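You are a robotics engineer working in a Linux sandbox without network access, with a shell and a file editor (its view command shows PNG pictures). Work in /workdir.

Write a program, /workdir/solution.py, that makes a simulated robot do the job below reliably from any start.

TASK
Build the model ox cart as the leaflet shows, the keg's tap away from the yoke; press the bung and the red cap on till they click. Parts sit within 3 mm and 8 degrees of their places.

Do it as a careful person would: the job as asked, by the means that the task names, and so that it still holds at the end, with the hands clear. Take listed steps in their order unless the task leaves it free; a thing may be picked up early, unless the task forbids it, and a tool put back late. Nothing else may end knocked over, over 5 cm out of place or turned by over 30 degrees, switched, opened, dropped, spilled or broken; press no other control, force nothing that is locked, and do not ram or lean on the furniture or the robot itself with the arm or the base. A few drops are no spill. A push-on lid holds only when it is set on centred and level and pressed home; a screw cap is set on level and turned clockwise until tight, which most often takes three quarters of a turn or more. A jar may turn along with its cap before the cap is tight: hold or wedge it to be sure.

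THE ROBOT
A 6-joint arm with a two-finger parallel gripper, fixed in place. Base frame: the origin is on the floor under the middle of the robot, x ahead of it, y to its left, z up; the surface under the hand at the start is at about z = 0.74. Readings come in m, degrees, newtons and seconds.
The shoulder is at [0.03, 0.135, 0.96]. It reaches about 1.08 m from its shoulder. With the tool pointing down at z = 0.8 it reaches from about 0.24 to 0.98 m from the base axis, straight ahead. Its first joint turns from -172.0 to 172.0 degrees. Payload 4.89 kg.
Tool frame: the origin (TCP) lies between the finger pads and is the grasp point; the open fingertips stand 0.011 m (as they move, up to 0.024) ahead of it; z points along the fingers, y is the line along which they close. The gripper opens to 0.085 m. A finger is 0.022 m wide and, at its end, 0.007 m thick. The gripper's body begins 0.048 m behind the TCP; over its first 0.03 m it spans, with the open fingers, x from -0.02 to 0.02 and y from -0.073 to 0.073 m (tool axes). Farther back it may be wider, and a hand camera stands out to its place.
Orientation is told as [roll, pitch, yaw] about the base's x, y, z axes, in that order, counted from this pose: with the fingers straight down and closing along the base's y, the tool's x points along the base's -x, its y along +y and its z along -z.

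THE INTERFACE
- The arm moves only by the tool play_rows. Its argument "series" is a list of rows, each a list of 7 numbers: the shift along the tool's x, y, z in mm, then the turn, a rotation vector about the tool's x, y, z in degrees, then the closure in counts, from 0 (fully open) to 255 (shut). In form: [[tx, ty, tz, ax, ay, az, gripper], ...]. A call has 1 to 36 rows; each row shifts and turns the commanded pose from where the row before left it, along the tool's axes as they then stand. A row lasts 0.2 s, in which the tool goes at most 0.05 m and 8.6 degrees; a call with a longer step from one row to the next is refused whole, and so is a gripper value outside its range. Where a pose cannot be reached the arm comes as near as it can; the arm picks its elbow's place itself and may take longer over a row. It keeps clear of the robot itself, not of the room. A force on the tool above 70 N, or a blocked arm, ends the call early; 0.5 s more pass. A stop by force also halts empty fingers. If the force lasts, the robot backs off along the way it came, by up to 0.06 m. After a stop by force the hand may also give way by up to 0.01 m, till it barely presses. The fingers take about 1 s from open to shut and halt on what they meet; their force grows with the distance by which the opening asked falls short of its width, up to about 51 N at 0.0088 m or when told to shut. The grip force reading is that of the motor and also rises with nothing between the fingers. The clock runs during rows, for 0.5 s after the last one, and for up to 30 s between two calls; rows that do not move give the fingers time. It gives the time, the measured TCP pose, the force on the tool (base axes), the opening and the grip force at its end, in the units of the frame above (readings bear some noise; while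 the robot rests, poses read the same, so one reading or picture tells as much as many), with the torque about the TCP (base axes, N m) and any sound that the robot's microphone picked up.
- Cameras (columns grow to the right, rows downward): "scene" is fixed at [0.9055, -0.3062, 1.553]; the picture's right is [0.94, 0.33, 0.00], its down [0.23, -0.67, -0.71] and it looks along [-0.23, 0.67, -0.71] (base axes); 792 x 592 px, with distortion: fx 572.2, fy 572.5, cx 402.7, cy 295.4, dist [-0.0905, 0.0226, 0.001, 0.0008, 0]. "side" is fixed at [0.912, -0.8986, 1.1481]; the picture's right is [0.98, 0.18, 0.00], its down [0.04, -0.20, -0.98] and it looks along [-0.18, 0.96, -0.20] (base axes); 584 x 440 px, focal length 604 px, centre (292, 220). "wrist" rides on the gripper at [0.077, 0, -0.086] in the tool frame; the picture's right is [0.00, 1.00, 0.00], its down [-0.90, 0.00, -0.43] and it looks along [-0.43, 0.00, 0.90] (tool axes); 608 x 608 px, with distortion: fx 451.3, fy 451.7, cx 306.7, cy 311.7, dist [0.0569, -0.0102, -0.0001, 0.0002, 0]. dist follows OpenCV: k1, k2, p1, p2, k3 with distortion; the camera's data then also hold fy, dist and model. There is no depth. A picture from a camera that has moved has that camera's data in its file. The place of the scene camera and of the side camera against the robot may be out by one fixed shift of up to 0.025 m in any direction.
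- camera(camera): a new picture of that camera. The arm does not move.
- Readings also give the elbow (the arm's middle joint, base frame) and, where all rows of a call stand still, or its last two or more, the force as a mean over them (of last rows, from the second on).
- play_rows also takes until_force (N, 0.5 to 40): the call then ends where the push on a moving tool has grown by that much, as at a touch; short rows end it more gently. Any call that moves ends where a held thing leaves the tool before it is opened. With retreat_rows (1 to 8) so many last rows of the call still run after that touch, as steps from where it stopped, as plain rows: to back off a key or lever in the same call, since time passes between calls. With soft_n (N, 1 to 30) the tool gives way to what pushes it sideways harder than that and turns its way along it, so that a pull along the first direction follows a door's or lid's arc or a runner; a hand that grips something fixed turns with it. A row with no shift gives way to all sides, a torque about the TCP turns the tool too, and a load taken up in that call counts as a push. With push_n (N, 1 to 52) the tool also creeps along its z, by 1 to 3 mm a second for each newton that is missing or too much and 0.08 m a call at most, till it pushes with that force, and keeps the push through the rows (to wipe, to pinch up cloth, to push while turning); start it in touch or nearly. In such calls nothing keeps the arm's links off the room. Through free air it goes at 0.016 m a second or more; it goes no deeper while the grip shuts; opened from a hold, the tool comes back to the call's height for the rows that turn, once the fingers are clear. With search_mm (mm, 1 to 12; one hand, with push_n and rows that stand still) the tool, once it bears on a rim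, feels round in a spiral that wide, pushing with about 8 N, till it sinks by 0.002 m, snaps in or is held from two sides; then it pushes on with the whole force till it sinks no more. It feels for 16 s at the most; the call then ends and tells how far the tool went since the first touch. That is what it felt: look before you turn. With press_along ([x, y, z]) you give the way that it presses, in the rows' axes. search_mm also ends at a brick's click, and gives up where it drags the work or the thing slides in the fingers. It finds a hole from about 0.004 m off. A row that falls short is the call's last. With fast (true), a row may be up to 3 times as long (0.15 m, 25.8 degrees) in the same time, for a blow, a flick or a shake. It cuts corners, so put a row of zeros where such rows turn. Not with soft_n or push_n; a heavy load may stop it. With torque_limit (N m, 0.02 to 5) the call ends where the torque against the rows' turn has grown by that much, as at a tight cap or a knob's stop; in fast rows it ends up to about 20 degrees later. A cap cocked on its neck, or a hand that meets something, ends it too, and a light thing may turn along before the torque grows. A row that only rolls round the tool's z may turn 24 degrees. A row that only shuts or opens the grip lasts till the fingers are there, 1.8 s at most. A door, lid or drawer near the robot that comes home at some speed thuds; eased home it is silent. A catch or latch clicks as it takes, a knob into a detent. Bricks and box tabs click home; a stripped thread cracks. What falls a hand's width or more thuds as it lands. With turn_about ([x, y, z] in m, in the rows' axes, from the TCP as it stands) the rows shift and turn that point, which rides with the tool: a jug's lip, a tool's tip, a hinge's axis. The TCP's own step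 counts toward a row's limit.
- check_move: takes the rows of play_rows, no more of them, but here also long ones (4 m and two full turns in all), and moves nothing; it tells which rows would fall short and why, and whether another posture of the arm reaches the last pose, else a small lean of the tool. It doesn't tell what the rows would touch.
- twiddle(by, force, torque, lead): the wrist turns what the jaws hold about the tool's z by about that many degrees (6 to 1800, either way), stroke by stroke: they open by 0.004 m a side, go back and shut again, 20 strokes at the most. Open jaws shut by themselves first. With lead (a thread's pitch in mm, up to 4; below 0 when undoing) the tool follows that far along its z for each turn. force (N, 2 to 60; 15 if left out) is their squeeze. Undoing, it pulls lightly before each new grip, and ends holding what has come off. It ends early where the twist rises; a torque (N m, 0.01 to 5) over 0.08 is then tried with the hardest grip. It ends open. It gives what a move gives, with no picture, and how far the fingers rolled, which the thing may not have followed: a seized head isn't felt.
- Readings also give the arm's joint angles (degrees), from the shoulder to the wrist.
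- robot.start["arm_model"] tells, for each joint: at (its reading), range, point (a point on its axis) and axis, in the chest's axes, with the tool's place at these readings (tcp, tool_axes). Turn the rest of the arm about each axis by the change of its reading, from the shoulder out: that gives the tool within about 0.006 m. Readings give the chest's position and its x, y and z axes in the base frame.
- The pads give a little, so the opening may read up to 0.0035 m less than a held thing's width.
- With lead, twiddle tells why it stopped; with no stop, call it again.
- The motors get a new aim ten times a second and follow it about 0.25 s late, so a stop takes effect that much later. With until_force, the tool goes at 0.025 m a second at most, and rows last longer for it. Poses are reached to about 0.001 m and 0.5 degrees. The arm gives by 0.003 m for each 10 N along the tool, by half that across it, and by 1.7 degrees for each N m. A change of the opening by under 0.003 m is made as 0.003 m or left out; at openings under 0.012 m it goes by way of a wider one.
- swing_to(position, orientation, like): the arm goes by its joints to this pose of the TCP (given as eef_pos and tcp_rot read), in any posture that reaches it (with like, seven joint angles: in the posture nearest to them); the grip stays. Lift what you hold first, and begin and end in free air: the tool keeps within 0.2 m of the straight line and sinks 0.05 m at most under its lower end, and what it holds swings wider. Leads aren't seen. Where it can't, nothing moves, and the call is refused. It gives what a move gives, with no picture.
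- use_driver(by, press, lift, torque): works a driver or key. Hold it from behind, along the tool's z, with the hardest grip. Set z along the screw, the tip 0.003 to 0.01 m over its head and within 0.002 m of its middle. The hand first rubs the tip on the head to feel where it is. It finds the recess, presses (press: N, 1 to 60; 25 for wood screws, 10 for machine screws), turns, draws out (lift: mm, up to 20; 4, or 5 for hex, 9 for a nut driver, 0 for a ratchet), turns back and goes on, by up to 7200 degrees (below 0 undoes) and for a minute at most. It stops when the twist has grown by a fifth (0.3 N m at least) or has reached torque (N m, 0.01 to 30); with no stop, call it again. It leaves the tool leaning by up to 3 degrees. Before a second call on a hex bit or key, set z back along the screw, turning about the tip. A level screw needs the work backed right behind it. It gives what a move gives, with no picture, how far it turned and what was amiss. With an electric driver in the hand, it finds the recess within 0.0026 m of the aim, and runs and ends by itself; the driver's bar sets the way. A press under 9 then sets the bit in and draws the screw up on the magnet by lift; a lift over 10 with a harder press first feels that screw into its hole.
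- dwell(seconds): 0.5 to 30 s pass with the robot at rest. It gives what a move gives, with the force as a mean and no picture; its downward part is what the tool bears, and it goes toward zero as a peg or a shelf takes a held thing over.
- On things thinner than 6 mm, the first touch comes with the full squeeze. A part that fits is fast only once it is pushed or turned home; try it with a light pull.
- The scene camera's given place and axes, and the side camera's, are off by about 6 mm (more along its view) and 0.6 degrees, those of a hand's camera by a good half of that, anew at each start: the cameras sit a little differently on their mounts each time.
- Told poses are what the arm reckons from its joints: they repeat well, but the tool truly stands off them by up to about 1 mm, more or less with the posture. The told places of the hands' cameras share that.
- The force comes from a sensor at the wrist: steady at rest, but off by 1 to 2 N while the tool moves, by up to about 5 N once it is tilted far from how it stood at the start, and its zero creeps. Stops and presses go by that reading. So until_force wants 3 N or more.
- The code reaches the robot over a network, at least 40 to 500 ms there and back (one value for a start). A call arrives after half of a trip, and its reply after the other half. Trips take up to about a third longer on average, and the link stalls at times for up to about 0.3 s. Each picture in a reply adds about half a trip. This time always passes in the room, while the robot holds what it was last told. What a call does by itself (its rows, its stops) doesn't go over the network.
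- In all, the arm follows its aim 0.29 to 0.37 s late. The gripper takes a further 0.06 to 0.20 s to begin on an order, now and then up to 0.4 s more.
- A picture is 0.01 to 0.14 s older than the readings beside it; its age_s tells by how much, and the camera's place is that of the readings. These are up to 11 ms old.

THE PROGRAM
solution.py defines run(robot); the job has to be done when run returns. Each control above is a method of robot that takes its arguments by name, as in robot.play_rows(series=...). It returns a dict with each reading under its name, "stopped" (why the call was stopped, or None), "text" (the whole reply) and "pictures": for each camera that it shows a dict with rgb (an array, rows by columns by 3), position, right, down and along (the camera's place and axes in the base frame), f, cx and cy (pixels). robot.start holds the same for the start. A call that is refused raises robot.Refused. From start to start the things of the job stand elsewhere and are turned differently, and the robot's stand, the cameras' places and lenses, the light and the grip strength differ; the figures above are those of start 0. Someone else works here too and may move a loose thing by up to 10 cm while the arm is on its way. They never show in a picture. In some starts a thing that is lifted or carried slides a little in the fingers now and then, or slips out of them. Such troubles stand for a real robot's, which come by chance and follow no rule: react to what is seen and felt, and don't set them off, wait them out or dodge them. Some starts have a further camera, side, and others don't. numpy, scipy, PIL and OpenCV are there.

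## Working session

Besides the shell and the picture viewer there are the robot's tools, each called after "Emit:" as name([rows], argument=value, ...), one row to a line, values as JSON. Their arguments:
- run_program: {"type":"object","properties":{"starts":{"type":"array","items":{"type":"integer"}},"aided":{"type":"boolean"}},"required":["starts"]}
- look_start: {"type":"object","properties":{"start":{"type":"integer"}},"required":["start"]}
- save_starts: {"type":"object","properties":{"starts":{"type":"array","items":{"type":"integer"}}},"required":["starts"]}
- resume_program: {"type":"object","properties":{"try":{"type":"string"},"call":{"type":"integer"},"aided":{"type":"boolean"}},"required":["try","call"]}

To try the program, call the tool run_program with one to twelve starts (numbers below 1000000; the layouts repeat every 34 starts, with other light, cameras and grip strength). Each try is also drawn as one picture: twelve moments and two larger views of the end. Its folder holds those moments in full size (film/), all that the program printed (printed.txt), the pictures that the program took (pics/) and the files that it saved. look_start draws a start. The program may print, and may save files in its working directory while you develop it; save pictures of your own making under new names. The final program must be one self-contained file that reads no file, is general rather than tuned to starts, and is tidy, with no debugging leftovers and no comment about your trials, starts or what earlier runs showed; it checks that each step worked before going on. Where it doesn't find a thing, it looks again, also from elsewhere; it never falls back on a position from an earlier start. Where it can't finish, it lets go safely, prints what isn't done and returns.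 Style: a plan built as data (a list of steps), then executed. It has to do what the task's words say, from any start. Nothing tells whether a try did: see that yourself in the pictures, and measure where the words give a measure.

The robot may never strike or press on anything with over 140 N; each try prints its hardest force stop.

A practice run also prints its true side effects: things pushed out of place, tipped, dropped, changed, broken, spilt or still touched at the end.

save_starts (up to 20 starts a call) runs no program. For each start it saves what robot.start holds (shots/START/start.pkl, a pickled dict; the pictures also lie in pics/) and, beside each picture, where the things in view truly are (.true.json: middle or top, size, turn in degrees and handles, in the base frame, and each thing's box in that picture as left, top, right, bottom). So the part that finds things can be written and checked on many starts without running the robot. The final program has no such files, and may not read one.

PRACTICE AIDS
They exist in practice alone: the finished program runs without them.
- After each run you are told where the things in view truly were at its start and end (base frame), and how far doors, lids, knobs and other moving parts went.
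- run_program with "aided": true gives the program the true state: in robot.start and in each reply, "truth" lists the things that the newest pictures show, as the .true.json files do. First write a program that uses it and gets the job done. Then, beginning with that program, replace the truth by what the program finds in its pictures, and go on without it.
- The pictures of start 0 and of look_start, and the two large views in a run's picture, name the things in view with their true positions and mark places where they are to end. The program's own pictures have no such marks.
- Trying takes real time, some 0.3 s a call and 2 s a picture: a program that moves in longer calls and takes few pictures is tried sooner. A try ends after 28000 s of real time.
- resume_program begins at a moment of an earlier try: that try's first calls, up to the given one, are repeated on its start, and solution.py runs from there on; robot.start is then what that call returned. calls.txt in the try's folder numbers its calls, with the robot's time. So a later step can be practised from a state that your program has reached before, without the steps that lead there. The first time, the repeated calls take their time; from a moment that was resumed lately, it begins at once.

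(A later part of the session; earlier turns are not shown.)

```bash
cd /workdir && ls && wc -l src/*.py && cat env.sh build.py && cat src/a_geo.py src/b_shape.py
```

```text
build.py
dev.py
env.sh
exp1.py
exp2.py
exp_common.py
fake.py
fit_frame.py
fit_joint.py
fit_pad.py
fit_parts.py
gt.py
gt2.py
lg.sh
pics
runs
rv.py
shapefit.py
sheet.py
shots
solution.py
src
start0
t1.py
t10.py
t11.py
t12.py
t13.py
t14.py
t15.py
t2.py
t3.py
t4.py
t5.py
t6.py
t7.py
t8.py
t9.py
truth.py
v
  149 src/a_geo.py
  194 src/b_shape.py
  216 src/c_models.py
  171 src/d_view.py
  221 src/e_find.py
  154 src/f_arm.py
  155 src/g_grasp.py
  268 src/h_scene.py
  220 src/i_job.py
   72 src/z_dev.py
 1820 total
export OMP_NUM_THREADS=1 OPENBLAS_NUM_THREADS=1
import glob,sys
fs=sorted(glob.glob('/workdir/src/[a-y]_*.py'))+(['/workdir/src/z_dev.py'] if 'final' not in sys.argv else [])
s=''.join(open(f).read() for f in fs)+''.join('\n'+a+'\n' for a in sys.argv[1:] if a!='final')
open('/workdir/solution.py','w').write(s); compile(s,'s','exec'); print(len(s.splitlines()),'lines')
import functools
import itertools
from collections import namedtuple

import cv2
import numpy as np
from scipy.spatial import ConvexHull
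from scipy.spatial.transform import Rotation

X, Y, Z = np.eye(3)
TOOL_DOWN = np.diag([-1.0, 1.0, -1.0])


# ---------------------------------------------------------------- geometry (mm, degrees, 4 x 4 poses)

def unit(v):
    v = np.asarray(v, float)
    return v / (np.linalg.norm(v, axis=-1, keepdims=True) + 1e-12)


def dot(a, b):
    return (a * b).sum(-1)


def pose(p=(0, 0, 0), R=None):
    T = np.eye(4)
    T[:3, 3] = p
    if R is not None:
        T[:3, :3] = R
    return T


def turn(axis, degrees):
    return cv2.Rodrigues(unit(axis) * np.radians(degrees))[0]


def rotvec(R):
    return Rotation.from_matrix(R).as_rotvec(degrees=True)


def from_rotvec(v):
    return cv2.Rodrigues(np.radians(np.asarray(v, float)))[0]


def inv(T):
    return pose(-T[:3, :3].T @ T[:3, 3], T[:3, :3].T)


def apply(T, points):
    return np.asarray(points, float) @ T[:3, :3].T + T[:3, 3]


def shifted(T, v):
    return pose(T[:3, 3] + v, T[:3, :3])


def heading(degrees):
    return np.array([np.cos(np.radians(degrees)), np.sin(np.radians(degrees)), 0.0])


def bearing(v):
    return np.degrees(np.arctan2(v[1], v[0]))


def angle(a, b):
    return np.degrees(np.arccos(np.clip(unit(a) @ unit(b), -1, 1)))


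def apart(A, B):
    """Distance and angle between two poses."""
    return np.linalg.norm(A[:3, 3] - B[:3, 3]), np.linalg.norm(rotvec(A[:3, :3].T @ B[:3, :3]))


def between(A, B, s):
    R = A[:3, :3] @ from_rotvec(s * rotvec(A[:3, :3].T @ B[:3, :3]))
    return pose((1 - s) * A[:3, 3] + s * B[:3, 3], R)


def swing(a, b):
    """The least rotation that takes direction a to direction b."""
    return turn(np.cross(a, b), angle(a, b))


def pivoted(T, R, point):
    """T turned by R about one of its own points."""
    return pose(apply(T, point) - R @ T[:3, :3] @ point, R @ T[:3, :3])


def axes(z, y):
    """The rotation with this z axis and a y axis as near as can be to y."""
    z = unit(z)
    x = unit(np.cross(y, z))
    return np.c_[x, np.cross(z, x), z]


# ---------------------------------------------------------------- the arm's kinematics

class Kinematics:
    UPPER, FORE, SIDE, WRIST, TOOL = 425.0, 392.0, 134.0, 100.0, 242.0
    LOW = np.array([-165, -90, 12, 20, 28, -171])
    HIGH = np.array([165, 105, 155, 240, 143, 171])

    def __init__(self, start):
        self.base = 1000 * (np.array(start["chest position"]) + start["arm_model"]["point"][0])

    def joints(self, T):
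        """Joint angles with the elbow up for one tool pose or many; NaN out of reach."""
        z = T[..., :3, 2]
        c = T[..., :3, 3] - self.TOOL * z - self.base
        r = np.hypot(c[..., 0], c[..., 1])
        q1 = np.arctan2(c[..., 1], c[..., 0]) - np.arcsin(self.SIDE / np.maximum(r, self.SIDE))
        e = np.cos(q1)[..., None] * X + np.sin(q1)[..., None] * Y
        pitch = np.arctan2(-dot(z, e), -z[..., 2])
        w = np.cos(pitch)[..., None] * e - np.sin(pitch)[..., None] * Z
        u = c - self.WRIST * w
        k = (dot(u, e) ** 2 + u[..., 2] ** 2 - self.UPPER ** 2 - self.FORE ** 2) / (2 * self.UPPER * self.FORE)
        q3 = np.arccos(k.clip(-1, 1))
        q2 = np.arctan2(dot(u, e), u[..., 2]) - np.arctan2(self.FORE * np.sin(q3), self.UPPER + self.FORE * k)
        q5 = np.arccos((z[..., 1] * e[..., 0] - z[..., 0] * e[..., 1]).clip(-1, 1))
        q6 = np.arctan2(dot(w, T[..., :3, 1]), -dot(w, T[..., :3, 0]))
        q = np.degrees(np.stack([q1, q2, q3, q2 + q3 - pitch, q5, q6], -1))
        fine = np.all((q > self.LOW) & (q < self.HIGH), -1) & (r > self.SIDE + 60)
        return np.where(fine[..., None], q, np.nan)

    def strain(self, T):
        """How awkward tool poses are: tilted, or near the joints' ends; infinite out of reach."""
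        q = self.joints(T)
        spare = np.minimum(q - self.LOW, self.HIGH - q) / (10, 10, 25, 10, 10, 10)
        tilt = np.degrees(np.arccos((-T[..., 2, 2]).clip(-1, 1)))
        return np.nan_to_num((tilt / 28) ** 2 + 4 * (np.maximum(1 - spare, 0) ** 2).sum(-1), nan=np.inf, posinf=np.inf)

    def links(self, q):
        """Tool pose, and the places of the elbow and the three wrist joints."""
        q1, q2, q3, q4, q5, q6 = np.radians(q)
        e, n = np.array([np.cos(q1), np.sin(q1), 0]), np.array([-np.sin(q1), np.cos(q1), 0])
        pitch = q2 + q3 - q4
        elbow = self.base + self.UPPER * (np.sin(q2) * e + np.cos(q2) * Z)
        first = elbow + self.FORE * (np.sin(q2 + q3) * e + np.cos(q2 + q3) * Z)
        w = np.cos(pitch) * e - np.sin(pitch) * Z
        z = np.sin(q5) * (-np.sin(pitch) * e - np.cos(pitch) * Z) + np.cos(q5) * n
        x = -np.cos(q6) * w - np.sin(q6) * np.cross(z, w)
        second = first + self.SIDE * n
        third = second + self.WRIST * w
        return pose(third + self.TOOL * z, np.c_[x, np.cross(z, x), z]), np.array([elbow, first, second, third])


def told_pose(reply):
    R = Rotation.from_euler("xyz", reply["tcp_rot"], degrees=True).as_matrix() @ TOOL_DOWN
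    return pose(1000 * np.array(reply["eef_pos"]), R)


# ---------------------------------------------------------------- shapes

# Each paint's tint against the table's: the means, spreads and correlations of log R/G, log G/B and log brightness.
TINTS = {
    "table": ((0.00, 0.00, -0.05), (0.025, 0.025, 0.22), (0.7, -0.2, 0.0)),
    "white": ((-0.14, -0.18, 0.1), (0.025, 0.03, 0.35), (0.7, -0.1, -0.1)),
    "blue": ((-0.45, -0.37, -0.1), (0.09, 0.045, 0.3), (0.8, 0.2, 0.2)),
    "bed": ((0.26, 0.00, -0.23), (0.07, 0.06, 0.22), (0.85, -0.4, -0.2)),
    "dark": ((0.15, -0.08, -0.6), (0.08, 0.06, 0.3), (0.8, -0.6, -0.4)),
    "iron": ((-0.04, -0.11, -0.89), (0.07, 0.09, 0.3), (0.85, -0.1, 0.0)),
    "pale": ((-0.04, 0.06, 0.2), (0.042, 0.045, 0.22), (0.8, -0.5, -0.4)),
    "oak": ((0.14, 0.28, -0.15), (0.042, 0.093, 0.25), (0.8, -0.5, -0.4)),
    "brass": ((0.11, 0.48, -0.65), (0.07, 0.185, 0.4), (0.7, -0.75, -0.7)),
    "red": ((0.8, -0.11, -0.45), (0.15, 0.055, 0.25), (0.4, -0.75, -0.5)),
}
PAINTS = list(TINTS)


def lying(z, y=Z, at=(0, 0, 0)):
    """A pose for a primitive whose own z axis runs along z."""
    return pose(at, axes(z, y))


def circle(radius, n=24):
    a = 2 * np.pi * (np.arange(n) + 0.5) / n
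    return radius * np.c_[np.cos(a), np.sin(a)]


def rectangle(x0, x1, y0, y1):
    return np.array([[x0, y0], [x1, y0], [x1, y1], [x0, y1]], float)


def mirrored(half):
    """An anticlockwise outline from its right half, given from the bottom up."""
    half = np.array(half, float)
    return np.r_[half, half[::-1] * [-1, 1]]


def creases(hull):
    """Points along the edges of a convex solid, a few millimetres apart."""
    found = [hull.points[hull.vertices]]
    for face, (corners, neighbours) in enumerate(zip(hull.simplices, hull.neighbors)):
        for k, other in enumerate(neighbours):
            if other > face and hull.equations[face, :3] @ hull.equations[other, :3] < 0.9999:
                a, b = hull.points[np.delete(corners, k)]
                found.append(np.linspace(a, b, int(np.linalg.norm(b - a) / 4) + 2)[1:-1])
    found = np.concatenate(found)
    return found[np.unique(np.round(found / 2.5), axis=0, return_index=True)[1]]


def speckle(hull, spacing):
    """Points strewn evenly over the faces of a convex solid, with their normals."""
    a, b, c = hull.points[hull.simplices].transpose(1, 0, 2)
    areas = np.cumsum(np.linalg.norm(np.cross(b - a, c - a), axis=1) / 2)
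    face = np.searchsorted(areas, np.arange(0.5 * spacing ** 2, areas[-1], spacing ** 2))
    u, v = (np.arange(len(face))[:, None] * step % 1 for step in (0.7549, 0.5698))
    u, v = np.where(u + v > 1, 1 - u, u), np.where(u + v > 1, 1 - v, v)
    return np.c_[a[face] + u * (b - a)[face] + v * (c - a)[face], hull.equations[face, :3]]


class Shape:
    """A thing as convex solids (for hiding and touching) and edges (for finding it in pictures)."""

    def __init__(self):
        self.solids, self.paints, self.lines = [], [], []

    def solid(self, points, paint=None, T=np.eye(4)):
        self.solids.append(apply(T, points))
        self.paints.append(paint)

    def line(self, T, a, b, n1, n2, sharp):
        """Edges from a to b between faces with normals n1 and n2. Unless sharp they show only in outline."""
        R = T[:3, :3]
        n1, n2 = (np.broadcast_to(n, np.shape(a)) @ R.T for n in (n1, n2))
        self.lines.append(np.c_[apply(T, a), apply(T, b), n1, n2, np.broadcast_to(sharp, len(a))])

    def prism(self, outline, lo, hi, paint=None, T=np.eye(4), seen=True):
        outline = np.array(outline, float)
        low, high = (np.c_[outline, np.full(len(outline), z)] for z in (lo, hi))
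        side = unit(np.cross(np.roll(low, -1, 0) - low, Z))
        before = np.roll(side, 1, 0)
        if seen:
            self.line(T, low, np.roll(low, -1, 0), side, -Z, True)
            self.line(T, high, np.roll(high, -1, 0), side, Z, True)
            self.line(T, low, high, before, side, (before * side).sum(1) < 0.85)
        pieces = [outline]
        if np.cross(before, side)[:, 2].min() < -1e-6:
            pieces, after, xs = [], np.roll(outline, -1, 0), np.unique(outline[:, 0])
            for x0, x1 in zip(xs, xs[1:]):
                spans = [(a, b) for a, b in zip(outline, after) if min(a[0], b[0]) <= x0 and max(a[0], b[0]) >= x1]
                pieces.append([(x, a[1] + (b[1] - a[1]) * (x - a[0]) / (b[0] - a[0]))
                               for a, b in spans for x in (x0, x1)])
        for piece in pieces:
            self.solid([(x, y, z) for x, y in piece for z in (lo, hi)], paint, T)

    def box(self, x, y, z, paint=None, T=np.eye(4), seen=True):
        self.prism(rectangle(*x, *y), *z, paint, T, seen)

    def lathe(self, profile, paint=None, T=np.eye(4), n=24, rings=None, seen=True):
        """A convex turned piece from (radius, z) pairs; rings names the corners that show as edges."""
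        profile = np.array(profile, float)
        hoops = [np.c_[circle(r, n), np.full(n, z)] for r, z in profile]
        self.solid(np.concatenate([h[::2] for h in hoops]), paint, T)
        if not seen:
            return
        out = unit(np.c_[circle(1, n) + np.roll(circle(1, n), -1, 0), np.zeros(n)])
        normals = [unit(dz * out - dr * Z) for dr, dz in np.diff(profile, axis=0)]
        normals = [np.tile(-Z, (n, 1))] + normals + [np.tile(Z, (n, 1))]
        for i, hoop in enumerate(hoops):
            sharp = normals[i][0] @ normals[i + 1][0] < 0.5 if rings is None else i in rings
            self.line(T, hoop, np.roll(hoop, -1, 0), normals[i], normals[i + 1], sharp)
            if i:
                self.line(T, hoops[i - 1], hoop, normals[i], np.roll(normals[i], 1, 0), False)

    def rim(self, points, normal, T=np.eye(4)):
        """The rim of a hole."""
        self.line(T, points, np.roll(points, -1, 0), normal, normal, True)

    def opening(self, outline, z, T=np.eye(4)):
        self.rim(np.c_[outline, np.full(len(outline), z)], Z, T)

    def bore(self, radius, x, y, barrel, T):
        """The rim of a hole down z into a barrel of that radius which lies along x."""
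        xy = circle(radius, 16)
        points = np.c_[xy + (x, y), np.sqrt(barrel ** 2 - xy[:, 1] ** 2)]
        self.rim(points, unit((points - (0, y, 0)) * (0, 1, 1)), T)

    def done(self):
        self.edges = np.concatenate(self.lines) if self.lines else np.zeros((0, 13))
        hulls = [ConvexHull(s) for s in self.solids]
        faces = [np.unique(np.round(h.equations, 4), axis=0) for h in hulls]
        self.planes = np.concatenate(faces).astype(np.float32)
        self.first = np.cumsum([0] + [len(f) for f in faces[:-1]])
        self.corners = np.concatenate(self.solids)
        self.lo, self.hi = self.corners.min(0), self.corners.max(0)
        self.middle = (self.lo + self.hi) / 2
        self.radius = np.linalg.norm(self.corners - self.middle, axis=1).max()
        self.cloud = np.concatenate([creases(h) for h in hulls])
        spacing = np.sqrt(sum(h.area for h in hulls) / 600)
        dots = [speckle(h, spacing) for h in hulls]
        paints = np.repeat([PAINTS.index(p) if p else -1 for p in self.paints], [len(d) for d in dots])
        dots = np.concatenate(dots)
        bare = (self.distance(dots[:, :3] + 0.3 * dots[:, 3:]) > 0) & (paints >= 0)
        self.dots, self.normals, self.paint = dots[bare, :3], dots[bare, 3:], paints[bare]
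        return self

    def repaint(self, paint, where):
        self.paint[where(*self.dots.T)] = PAINTS.index(paint)
        return self

    def distance(self, points):
        """A lower bound of each point's distance, below zero inside."""
        d = points.astype(np.float32) @ self.planes[:, :3].T + self.planes[:, 3]
        return np.maximum.reduceat(d, self.first, 1).min(1)

    def hides(self, points, eye, grown=-0.25):
        """Which points this shape hides from the eye."""
        hidden = np.zeros(len(points), bool)
        way = unit(eye - points)
        near = np.linalg.norm(np.cross(way, self.middle - points), axis=1) < self.radius + abs(grown)
        if near.any():
            height = points[near].astype(np.float32) @ self.planes[:, :3].T + (self.planes[:, 3] - np.float32(grown))
            rate = way[near].astype(np.float32) @ self.planes[:, :3].T + np.float32(1e-9)
            reach = -height / rate
            enter = np.maximum.reduceat(np.where(rate < 0, reach, 0), self.first, 1)
            leave = np.minimum.reduceat(np.where(rate > 0, reach, 1e4), self.first, 1)
            far = np.linalg.norm(eye - points[near], axis=1)[:, None]
            hidden[near] = ((leave > np.maximum(enter, 0) + 0.2) & (enter < far)).any(1)
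        return hidden

    def samples(self, eye, spacing):
        """Points on the edges that face the eye: edge numbers, places along them, and whether in outline."""
        a, b, n1, n2, sharp = np.split(self.edges, [3, 6, 9, 12], 1)
        way = unit(eye - (a + b) / 2)
        f1, f2 = (n1 * way).sum(1), (n2 * way).sum(1)
        outline = f1 * f2 <= 0
        use = np.flatnonzero(outline | (sharp[:, 0] > 0) & (np.maximum(f1, f2) > 0.2))
        ends = np.r_[0, np.cumsum(np.linalg.norm(np.cross(b[use] - a[use], way[use]), axis=1))]
        along = np.arange(spacing / 2, ends[-1], spacing)
        i = np.searchsorted(ends, along) - 1
        return use[i], (along - ends[i]) / (ends[i + 1] - ends[i]), outline[use[i]]


def gaps(points, things, limit):
    """Each point's distance from the nearest of the things, which are (shape, pose) pairs, up to a limit."""
    found = np.full(len(points), float(limit))
    for shape, T in things:
        local = (points - T[:3, 3]) @ T[:3, :3]
        near = np.all((local > shape.lo - limit) & (local < shape.hi + limit), 1)
        if near.any():
            found[near] = np.minimum(found[near], shape.distance(local[near]))
    return found
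```

```bash
cd /workdir && cat src/c_models.py src/d_view.py
```

```text
# ---------------------------------------------------------------- the kit, its racks and the gripper

TABLE = 740.0
ACROSS = pose(R=np.c_[Y, Z, X])
STAKE_HOLES = [(x, y) for x in (-109, -45, 19) for y in (-41, 41)]
RACK_HOLES = [(x, y) for x in (-50, 0, 50) for y in (-25, 25)]


def frame_shape():
    s = Shape()
    s.box((-155, 155), (-100, 100), (0, 14.6), "dark")
    s.prism([(-130, -50), (39.5, -50), (62.5, -36.2), (86, -8.7), (86, 8.7), (62.5, 36.2), (39.5, 50), (-130, 50)],
            90, 104, "bed")
    s.box((86, 152.3), (-8.7, 8.7), (90, 104), "bed")
    s.box((130.4, 140.4), (-5, 5), (104, 115.6), "pale")
    s.lathe([(2.75, 115.6), (2.75, 125), (2, 126)], "pale", pose((135.4, 0, 0)))
    for hole in STAKE_HOLES:
        s.opening(circle(4.85, 16) + hole, 104)
    for x in (-73, -17):
        s.opening(rectangle(x - 5.5, x + 5.5, -14.5, 14.5), 104)
    for side in (-1, 1):
        s.lathe([(8, 50), (8, 102), (5.7, 105)], "pale", lying(side * Y, at=(-45, 0, 78)), 32)
        s.bore(3.1, side * 91.8, 0, 8, pose((-45, 0, 78), turn(Z, 90)))
    s.lathe([(12.5, -50), (12.5, 50)], None, lying(Y, at=(-45, 0, 78)))
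    s.lathe([(5.8, 14.6), (5.8, 90)], None, pose((105.5, 0, 0)))
    s.box((-65, -25), (-25, 25), (14.6, 90), seen=False)
    return s.done()


def wheel_rack_shape():
    s = Shape()
    s.box((-55, 55), (-60, 60), (0, 7), "blue")
    for y in (-49, -27, 27, 49):
        s.box((-50, 50), (y - 3.7, y + 3.7), (7, 27), "blue")
    return s.done()


def stake_rack_shape():
    s = Shape()
    s.box((-70, 140), (-45, 45), (0, 28), "blue")
    for y in (-25, 25):
        s.opening(circle(3.3, 12) + (110, y), 28)
    return s.done()


def board_shape():
    s = Shape()
    s.box((-215, 25), (-90, 90), (0, 18), "blue")
    for x in (-185, -135):
        s.opening(rectangle(x - 6, x + 6, -62.8, -33.2), 18)
    s.opening(circle(6.5, 16) + (-60, 50), 18)
    for y in (28.5, 71.5):
        s.box((-164.5, -105.5), (y - 3.5, y + 3.5), (18, 23), "blue")
    s.box((-9, 9), (-11, 11), (18, 52), "blue", seen=False)
    return s.done()


def leaflet_shape():
    s = Shape()
    s.box((-214, 214), (0, 315), (-1, 1), "white", pose((0, 0, 1), turn(X, 59)))
    s.box((-214, 214), (0, 190), (0, 2), "white")
    for x in (-140, 140):
        s.prism([(0, 0), (190, 0), (103, 171)], x - 1, x + 1, None, ACROSS, seen=False)
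    return s.done()


def hem_shape():
    """The white strip along which a leaflet's stand meets the table."""
    s = Shape()
    s.box((-214, 214), (0, 16), (0, 2), "white", seen=False)
    return s.done()


def wheel_shape():
    s = Shape()
    s.lathe([(58, -6), (58, 6)], "dark", n=64)
    s.lathe([(14, -15), (14, 15)], "bed")
    for side in (-1, 1):
        s.opening(circle(8.65), 15, lying(side * Z, Y))
    return s.done().repaint("iron", lambda x, y, z: np.hypot(x, y) > 55)


def peg_shape(head, shank, paint):
    s = Shape()
    s.lathe(head, paint)
    s.lathe(shank, paint, rings=[0])
    return s.done()


def saddle_shape():
    s = Shape()
    s.prism(mirrored([(29, 0), (29, 21), (26, 21), (13, 8)]), -7, 7, "pale", ACROSS)
    s.prism(mirrored([(11.5, -11), (14, -8.5), (14, 0)]), -4.8, 4.8, "pale", ACROSS)
    return s.done()


def keg_shape(body):
    s = Shape()
    half = [(28.5, 10), (27.8, 25), (27.4, 31.2), (25.9, 41), (25.3, 47.2), (23.9, 50.2)]
    s.lathe([(r, -x) for r, x in half[::-1]] + half, "oak" if body else None, lying(X), 48,
            [0, 1, 2, 3, 4, 7, 8, 9, 10, 11], body)
    s.bore(6.25, 0, 0, 28.5, np.eye(4))
    s.lathe([(2.9, -71), (2.9, -50.2)], "brass", lying(X, at=(0, 0, -11.2)), 12, [])
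    s.lathe([(4.4, -15), (4.4, -4)], "brass", pose((-60, 0, 0)), 12)
    s.box((-61, -59), (-7.4, 7.4), (-3.7, 3.9), "brass")
    s.lathe([(2.9, -21), (2.9, -11.2)], "brass", pose((-71, 0, 0)), 12, [0])
    return s.done().repaint("iron", lambda x, y, z: (np.abs(np.abs(np.abs(x) - 36) - 8) < 3) & (np.hypot(y, z) > 24))


def yoke_shape():
    s = Shape()
    s.prism(mirrored([(18, 0), (34, 4), (56, 4), (72, -1), (72, 13), (56, 18), (34, 18), (18, 14)]), -10, 10,
            "pale", ACROSS)
    s.opening(rectangle(-5.7, 5.7, -5.7, 5.7), 14)
    for y in (-61.2, -29, 29, 61.2):
        s.lathe([(2.2, -25), (2.2, 3)], "dark", pose((0, y, 0)), 12, [0])
    return s.done()


def cap_shape():
    s = Shape()
    s.lathe([(9, 0), (9, 12), (8.2, 15.4), (5.8, 18.1), (2.3, 19.7), (0.5, 20)], "red")
    return s.done()


def fingertip(opening):
    """How far the fingertips stand ahead of the TCP."""
    return np.sqrt(57.5 ** 2 - (opening / 2 - 5.7) ** 2) - 33.0


@functools.cache
def pads_shape(opening):
    """The two finger pads, in the tool frame."""
    s = Shape()
    a = np.radians(np.arange(0, 91, 15))
    outline = mirrored([(11, -37.4), *np.c_[6 + 5 * np.cos(a), 5 * np.sin(a) - 5]])
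    for side in (-1, 1):
        T = pose((0, side * opening / 2, fingertip(opening)), np.c_[side * X, Z, -side * Y])
        s.prism(outline, -6.5, -1.5, T=T)
        metal = len(s.lines)
        s.prism(outline, -1.5, 0, T=T)
        for line in s.lines[metal:]:
            line[:, 12] = 0
        s.box((-7, 7), (-40, -9), (-13.5, -5.5), T=T, seen=False)
        s.box((-7, 7), (-60, -38.4), (-30, -2), T=T, seen=False)
    return s.done()


@functools.cache
def hand_shape(opening, camera=True):
    """The room that the gripper takes up, in the tool frame."""
    s, w, t = Shape(), opening / 2, fingertip(opening)
    for side in (-1, 1):
        T = pose(R=np.c_[side * Y, Z, side * X])
        s.box((w, w + 7.5), (t - 38, t), (-11, 11), T=T, seen=False)
        s.prism([(w + 6, t - 40), (w + 20, t - 40), (w + 14, t - 14), (w + 6, t - 6)], -9, 9, T=T, seen=False)
        s.prism([(w, t - 60), (w + 35, t - 60), (w + 35, t - 46), (w + 20, t - 35), (w, t - 38)], -16, 16,
                T=T, seen=False)
        s.solid([(y, z, x) for x in (-21, 21) for y, z in
                 [(0, -98), (72, -98), (76, -70), (w + 35, t - 50), (w + 2, t - 46), (0, -60)]], T=T)
    if camera:
        s.lathe([(48, -200), (48, -100), (42, -70), (30, -50)], n=32, seen=False)
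        s.box((20, 98), (-24, 24), (-118, -68), seen=False)
        s.box((-62, -20), (-24, 24), (-140, -90), seen=False)
    return s.done()


SHAPES = {
    "frame": frame_shape(), "wheel rack": wheel_rack_shape(), "stake rack": stake_rack_shape(),
    "board": board_shape(), "leaflet": leaflet_shape(), "hem": hem_shape(),
    "wheel": wheel_shape(), "saddle": saddle_shape(),
    "keg": keg_shape(True), "fittings": keg_shape(False), "yoke": yoke_shape(), "cap": cap_shape(),
    "pin": peg_shape([(6.5, 0), (6.5, 18), (4.2, 20)], [(1.1, -22), (2.75, -18), (2.75, 0)], "brass"),
    "bung": peg_shape([(9, 0), (9, 15), (7, 17)], [(4.3, -8), (5.75, -6), (5.75, 0)], "dark"),
    "stake": peg_shape([(6.5, 0), (6, 71), (4.1, 75)], [(3, -12), (4.5, -10), (4.5, 0)], "pale"),
}

# Where the racks hold things upright.
SEATS = {
    "wheel": [("wheel rack", lying(Y, at=(0, y, 65))) for y in (-38, 38)],
    "stake": [("stake rack", pose((x, y, 28))) for x, y in RACK_HOLES],
    "pin": [("stake rack", pose((110, y, 28))) for y in (-25, 25)],
    "saddle": [("board", pose((x, -48, 18))) for x in (-185, -135)],
    "bung": [("board", pose((-60, 50, 18)))],
    "yoke": [("board", pose((0, 0, 52)))],
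}
RACKS = {"board": "yoke", "stake rack": "stake", "wheel rack": "wheel"}


def stocked(rack):
    """A rack together with the parts that come in it."""
    s = Shape()
    for shape, T in [(SHAPES[rack], np.eye(4))] + [(SHAPES[RACKS[rack]], T) for _, T in SEATS[RACKS[rack]]]:
        for solid, paint in zip(shape.solids, shape.paints):
            s.solid(solid, paint, T)
        s.line(T, *np.split(shape.edges[:, :12], 4, 1), shape.edges[:, 12])
    return s.done()


SHAPES.update({"full " + rack: stocked(rack) for rack in RACKS})


def resting(kind, *turns):
    """Poses in which a thing lies on level ground, with its middle over the origin."""
    shape = SHAPES[kind]
    return [pose(-R @ shape.middle * (1, 1, 0) - (shape.corners @ R[2]).min() * Z, R) for R in turns]


UPRIGHT, ON_SIDE = np.eye(3), turn(Y, 90)
RESTS = {kind: resting(kind, *turns) for kind, turns in {
    **{kind: [UPRIGHT] for kind in SHAPES},
    "wheel": [UPRIGHT, ON_SIDE], "pin": [ON_SIDE], "bung": [ON_SIDE, UPRIGHT, turn(Y, 180)], "stake": [ON_SIDE],
    "cap": [UPRIGHT, ON_SIDE], "saddle": [UPRIGHT, ON_SIDE, turn(Y, 180)], "yoke": [UPRIGHT, ON_SIDE, turn(Y, 180)],
    "keg": [turn(X, roll) for roll in np.arange(0, 360, 22.5)]}.items()}


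# ---------------------------------------------------------------- pictures and edge fitting

def camera_pose(picture):
    R = Rotation.from_matrix(np.c_[picture["right"], picture["down"], picture["along"]]).as_matrix()
    return pose(1000 * np.array(picture["position"]), R)


class View:
    """A picture freed of distortion, where it was taken from, and the shapes that ride with the camera and block it."""

    def __init__(self, picture, T, tool=None, blockers=()):
        self.T, self.tool, self.blockers = T, tool, list(blockers)
        rgb = np.asarray(picture["rgb"], np.uint8)
        self.size = np.array(rgb.shape[1::-1])
        lens = np.array([[picture["f"], 0, picture["cx"]], [0, picture.get("fy", picture["f"]), picture["cy"]], Z])
        bend = np.array(picture.get("dist", np.zeros(5)), float)
        self.lens = cv2.getOptimalNewCameraMatrix(lens, bend, self.size, 0)[0]
        maps = cv2.initUndistortRectifyMap(lens, bend, None, self.lens, self.size, cv2.CV_32FC1)
        self.rgb = cv2.remap(rgb, *maps, cv2.INTER_CUBIC, borderMode=cv2.BORDER_REPLICATE)
        self.image = cv2.GaussianBlur(self.rgb.astype(np.float32), (0, 0), 0.6)
        self.code = (self.image.astype(np.int32) >> 2) @ np.array([4096, 64, 1], np.int32)
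        self.focal, self.centre = np.diag(self.lens)[:2], self.lens[:2, 2]

    def slope(self):
        """The direction in which the brightness changes, shortened where it barely does."""
        grey = cv2.GaussianBlur(np.log(self.image.mean(2) + 15), (0, 0), 1.5)
        slope = np.dstack([cv2.Sobel(grey, cv2.CV_32F, 1, 0), cv2.Sobel(grey, cv2.CV_32F, 0, 1)])
        return slope / (np.linalg.norm(slope, axis=2, keepdims=True) + 0.3)

    def project(self, points):
        c = (points - self.T[:3, 3]) @ self.T[:3, :3]
        return c[..., :2] / np.maximum(c[..., 2:], 1.0) * self.focal + self.centre

    def on_level(self, uv, z):
        xy = (np.asarray(uv, float) - self.centre) / self.focal
        way = np.concatenate([xy, np.ones(xy.shape[:-1] + (1,))], -1) @ self.T[:3, :3].T
        return self.T[:3, 3] + way * (z - self.T[2, 3]) / np.minimum(way[..., 2:], -0.02)

    def from_above(self, image, corner, cell, count):
        """The image laid onto a level square grid that begins at a corner."""
        H = self.lens @ self.T[:3, :3].T @ np.c_[cell * X, cell * Y, corner - self.T[:3, 3]]
        ahead = H[2, 0] * np.arange(count) + H[2, 1] * np.arange(count)[:, None] + H[2, 2] > 0
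        return cv2.warpPerspective(image, H, (count, count), flags=cv2.WARP_INVERSE_MAP + cv2.INTER_LINEAR) * ahead[..., None]

    def inside(self, uv, margin=3):
        return np.all((uv > margin) & (uv < self.size - 1 - margin), -1)

    def sees(self, points, others=()):
        """Which points lie in the picture with nothing in front of them."""
        seen = self.inside(self.project(points))
        for shape, T in [*self.blockers, *others]:
            back = inv(T)
            seen[seen] = ~shape.hides(apply(back, points[seen]), apply(back, self.T[:3, 3]), 0.3)
        return seen

    def covered(self, things, paints=None):
        """A mask of the pixels that the things' solids cover, or only their solids of some paints."""
        mask = np.zeros(self.code.shape, np.uint8)
        for shape, T in things:
            for solid, paint in zip(shape.solids, shape.paints):
                if paints is None or paint in paints:
                    uv = self.project(apply(T, solid)).clip(-2e4, 2e4)
                    cv2.fillConvexPoly(mask, cv2.convexHull(uv.astype(np.int32)), 1)
        return cv2.dilate(mask, np.ones((5, 5), np.uint8)) > 0


def read(image, uv):
    uv = uv.astype(np.float32)
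    return cv2.remap(image, uv[..., 0], uv[..., 1], cv2.INTER_LINEAR, borderMode=cv2.BORDER_REPLICATE)


class Trace:
    """The visible edges of a shape at a pose, as points of one view with the normals across them."""

    def __init__(self, shape, T, view, others=(), count=350):
        eye = apply(inv(T), view.T[:3, 3])
        pixel = np.linalg.norm(eye - shape.middle) / view.focal[0]
        self.slack = np.clip(0.45 / pixel, 1.0, 1.6)
        edge, t, outline = shape.samples(eye, max(2.0 * pixel, 14 * shape.radius / count))
        a, b = shape.edges[edge, :3], shape.edges[edge, 3:6]
        local = a + t[:, None] * (b - a)
        keep = view.sees(apply(T, local), others) if len(local) else np.zeros(0, bool)
        if keep.any():
            keep[keep] = ~shape.hides(local[keep], eye)
        self.view, self.edge, self.t, self.outline, self.local = view, edge[keep], t[keep], outline[keep], local[keep]
        points = apply(T, self.local)
        self.uv = view.project(points)
        along = unit(view.project(points + 0.1 * unit(b - a)[keep] @ T[:3, :3].T) - self.uv)
        self.normal = along[:, ::-1] * [1, -1]

    def support(self, poses):
        """For each of many nearby poses, how much of these edges the picture would show."""
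        points = self.local[::3] @ poses[:, :3, :3].transpose(0, 2, 1) + poses[:, None, :3, 3]
        return (dot(read(self.view.slope, self.view.project(points)), self.normal[::3]) ** 2).sum(1)

    def search(self, reach):
        """For each point, the offset (px) of the best picture edge within reach, and its contrast."""
        if not len(self.uv):
            self.offset = self.contrast = self.goal = np.zeros(0)
            return self
        s = np.arange(-reach - 1, reach + 1.01, 0.5)
        line = self.uv[:, None] + s[:, None] * self.normal[:, None]
        side = (self.normal[:, ::-1] * [1, -1])[:, None]
        profile = sum(read(self.view.image, line + k * side) for k in (-1, 0, 1)) / 3
        slope = np.linalg.norm(profile[:, 2:] - profile[:, :-2], axis=2)
        mid = slope[:, 1:-1]
        peak = (mid >= slope[:, :-2]) & (mid > slope[:, 2:])
        contrast = mid / (20 + profile[:, 2:-2].mean(2))
        merit = peak * np.minimum(contrast, 0.3) * np.exp(-0.5 * (s[2:-2] / (0.6 * reach)) ** 2)
        i, rows = merit.argmax(1), np.arange(len(mid))
        before, here, after = slope[rows, i], slope[rows, i + 1], slope[rows, i + 2]
        self.offset = s[i + 2] + 0.25 * np.clip((after - before) / (2 * here - before - after + 1e-6), -1, 1)
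        self.contrast = contrast[rows, i] * peak[rows, i]
        self.goal = ((self.uv + self.offset[:, None] * self.normal) * self.normal).sum(1)
        return self

    def errors(self, T, scale):
        """Misfits (px) at pose T, their weights, the points, and the misfits' gradients by the points."""
        points = apply(T, self.local)
        miss = self.goal - (self.view.project(points) * self.normal).sum(1)
        weight = np.clip((self.contrast - 0.03) / 0.1, 0, 1) * np.clip(1 - (miss / scale) ** 2, 0, 1) ** 2
        c = (points - self.view.T[:3, 3]) @ self.view.T[:3, :3]
        across = np.c_[self.normal, -(self.normal * c[:, :2]).sum(1) / c[:, 2]] * self.view.focal[0] / c[:, 2:]
        return miss, weight, points, across @ self.view.T[:3, :3].T


def nudged(T, step):
    """T shifted (mm) and turned about its own origin (degrees) in the outer axes."""
    return pose(T[:3, 3] + step[:3], from_rotvec(step[3:]) @ T[:3, :3])


def gradient(points, across, about):
    return np.c_[across, np.radians(np.cross(points - about, across))]


def stiffness(spread, R=np.eye(3)):
    """The weights that hold a pose within a spread (mm, degrees) along and about the axes R."""
    B = np.kron(np.eye(2), R)
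    return B / np.square(np.asarray(spread, float)) @ B.T


def offset(T, U, point):
    """The shift of one of T's points, and the turn, that take T to U."""
    return np.r_[apply(U, point) - apply(T, point), rotvec(U[:3, :3] @ T[:3, :3].T)]


def fit(shape, T, views, stiff, others=(), reaches=(6, 4, 3, 2), prior=None, pivot=None):
    """Refines a pose on the edges in the views, held to the prior as stiffly as given."""
    prior, pivot = T if prior is None else prior, shape.middle if pivot is None else pivot
    for reach in reaches:
        traces = [t.search(reach) for t in (Trace(shape, T, v, others) for v in views) if len(t.uv)]
        for scale in (1.5, 1.0, 0.7):
            H, g = stiff.copy(), stiff @ offset(T, prior, pivot)
            for trace in traces:
                miss, weight, points, across = trace.errors(T, max(scale * reach, 1.3))
                J = gradient(points, across, apply(T, pivot))
                weight = weight / (0.5 * reach) ** 2
                H, g = H + J.T @ (J * weight[:, None]), g + J.T @ (weight * miss)
            step = np.linalg.solve(H, g)
            T = shifted(pivoted(T, from_rotvec(step[3:]), pivot), step[:3])
    return T


def agreement(shape, T, views, others=()):
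    """The share of a shape's visible edges that the views show, and how many edge points were looked at."""
    traces = [Trace(shape, T, v, others).search(2) for v in views]
    hits = np.concatenate([[]] + [(np.abs(t.offset) < t.slack) * np.clip((t.contrast - 0.03) / 0.07, 0, 1) for t in traces])
    return (hits.mean() if len(hits) else 0.0), len(hits)
```

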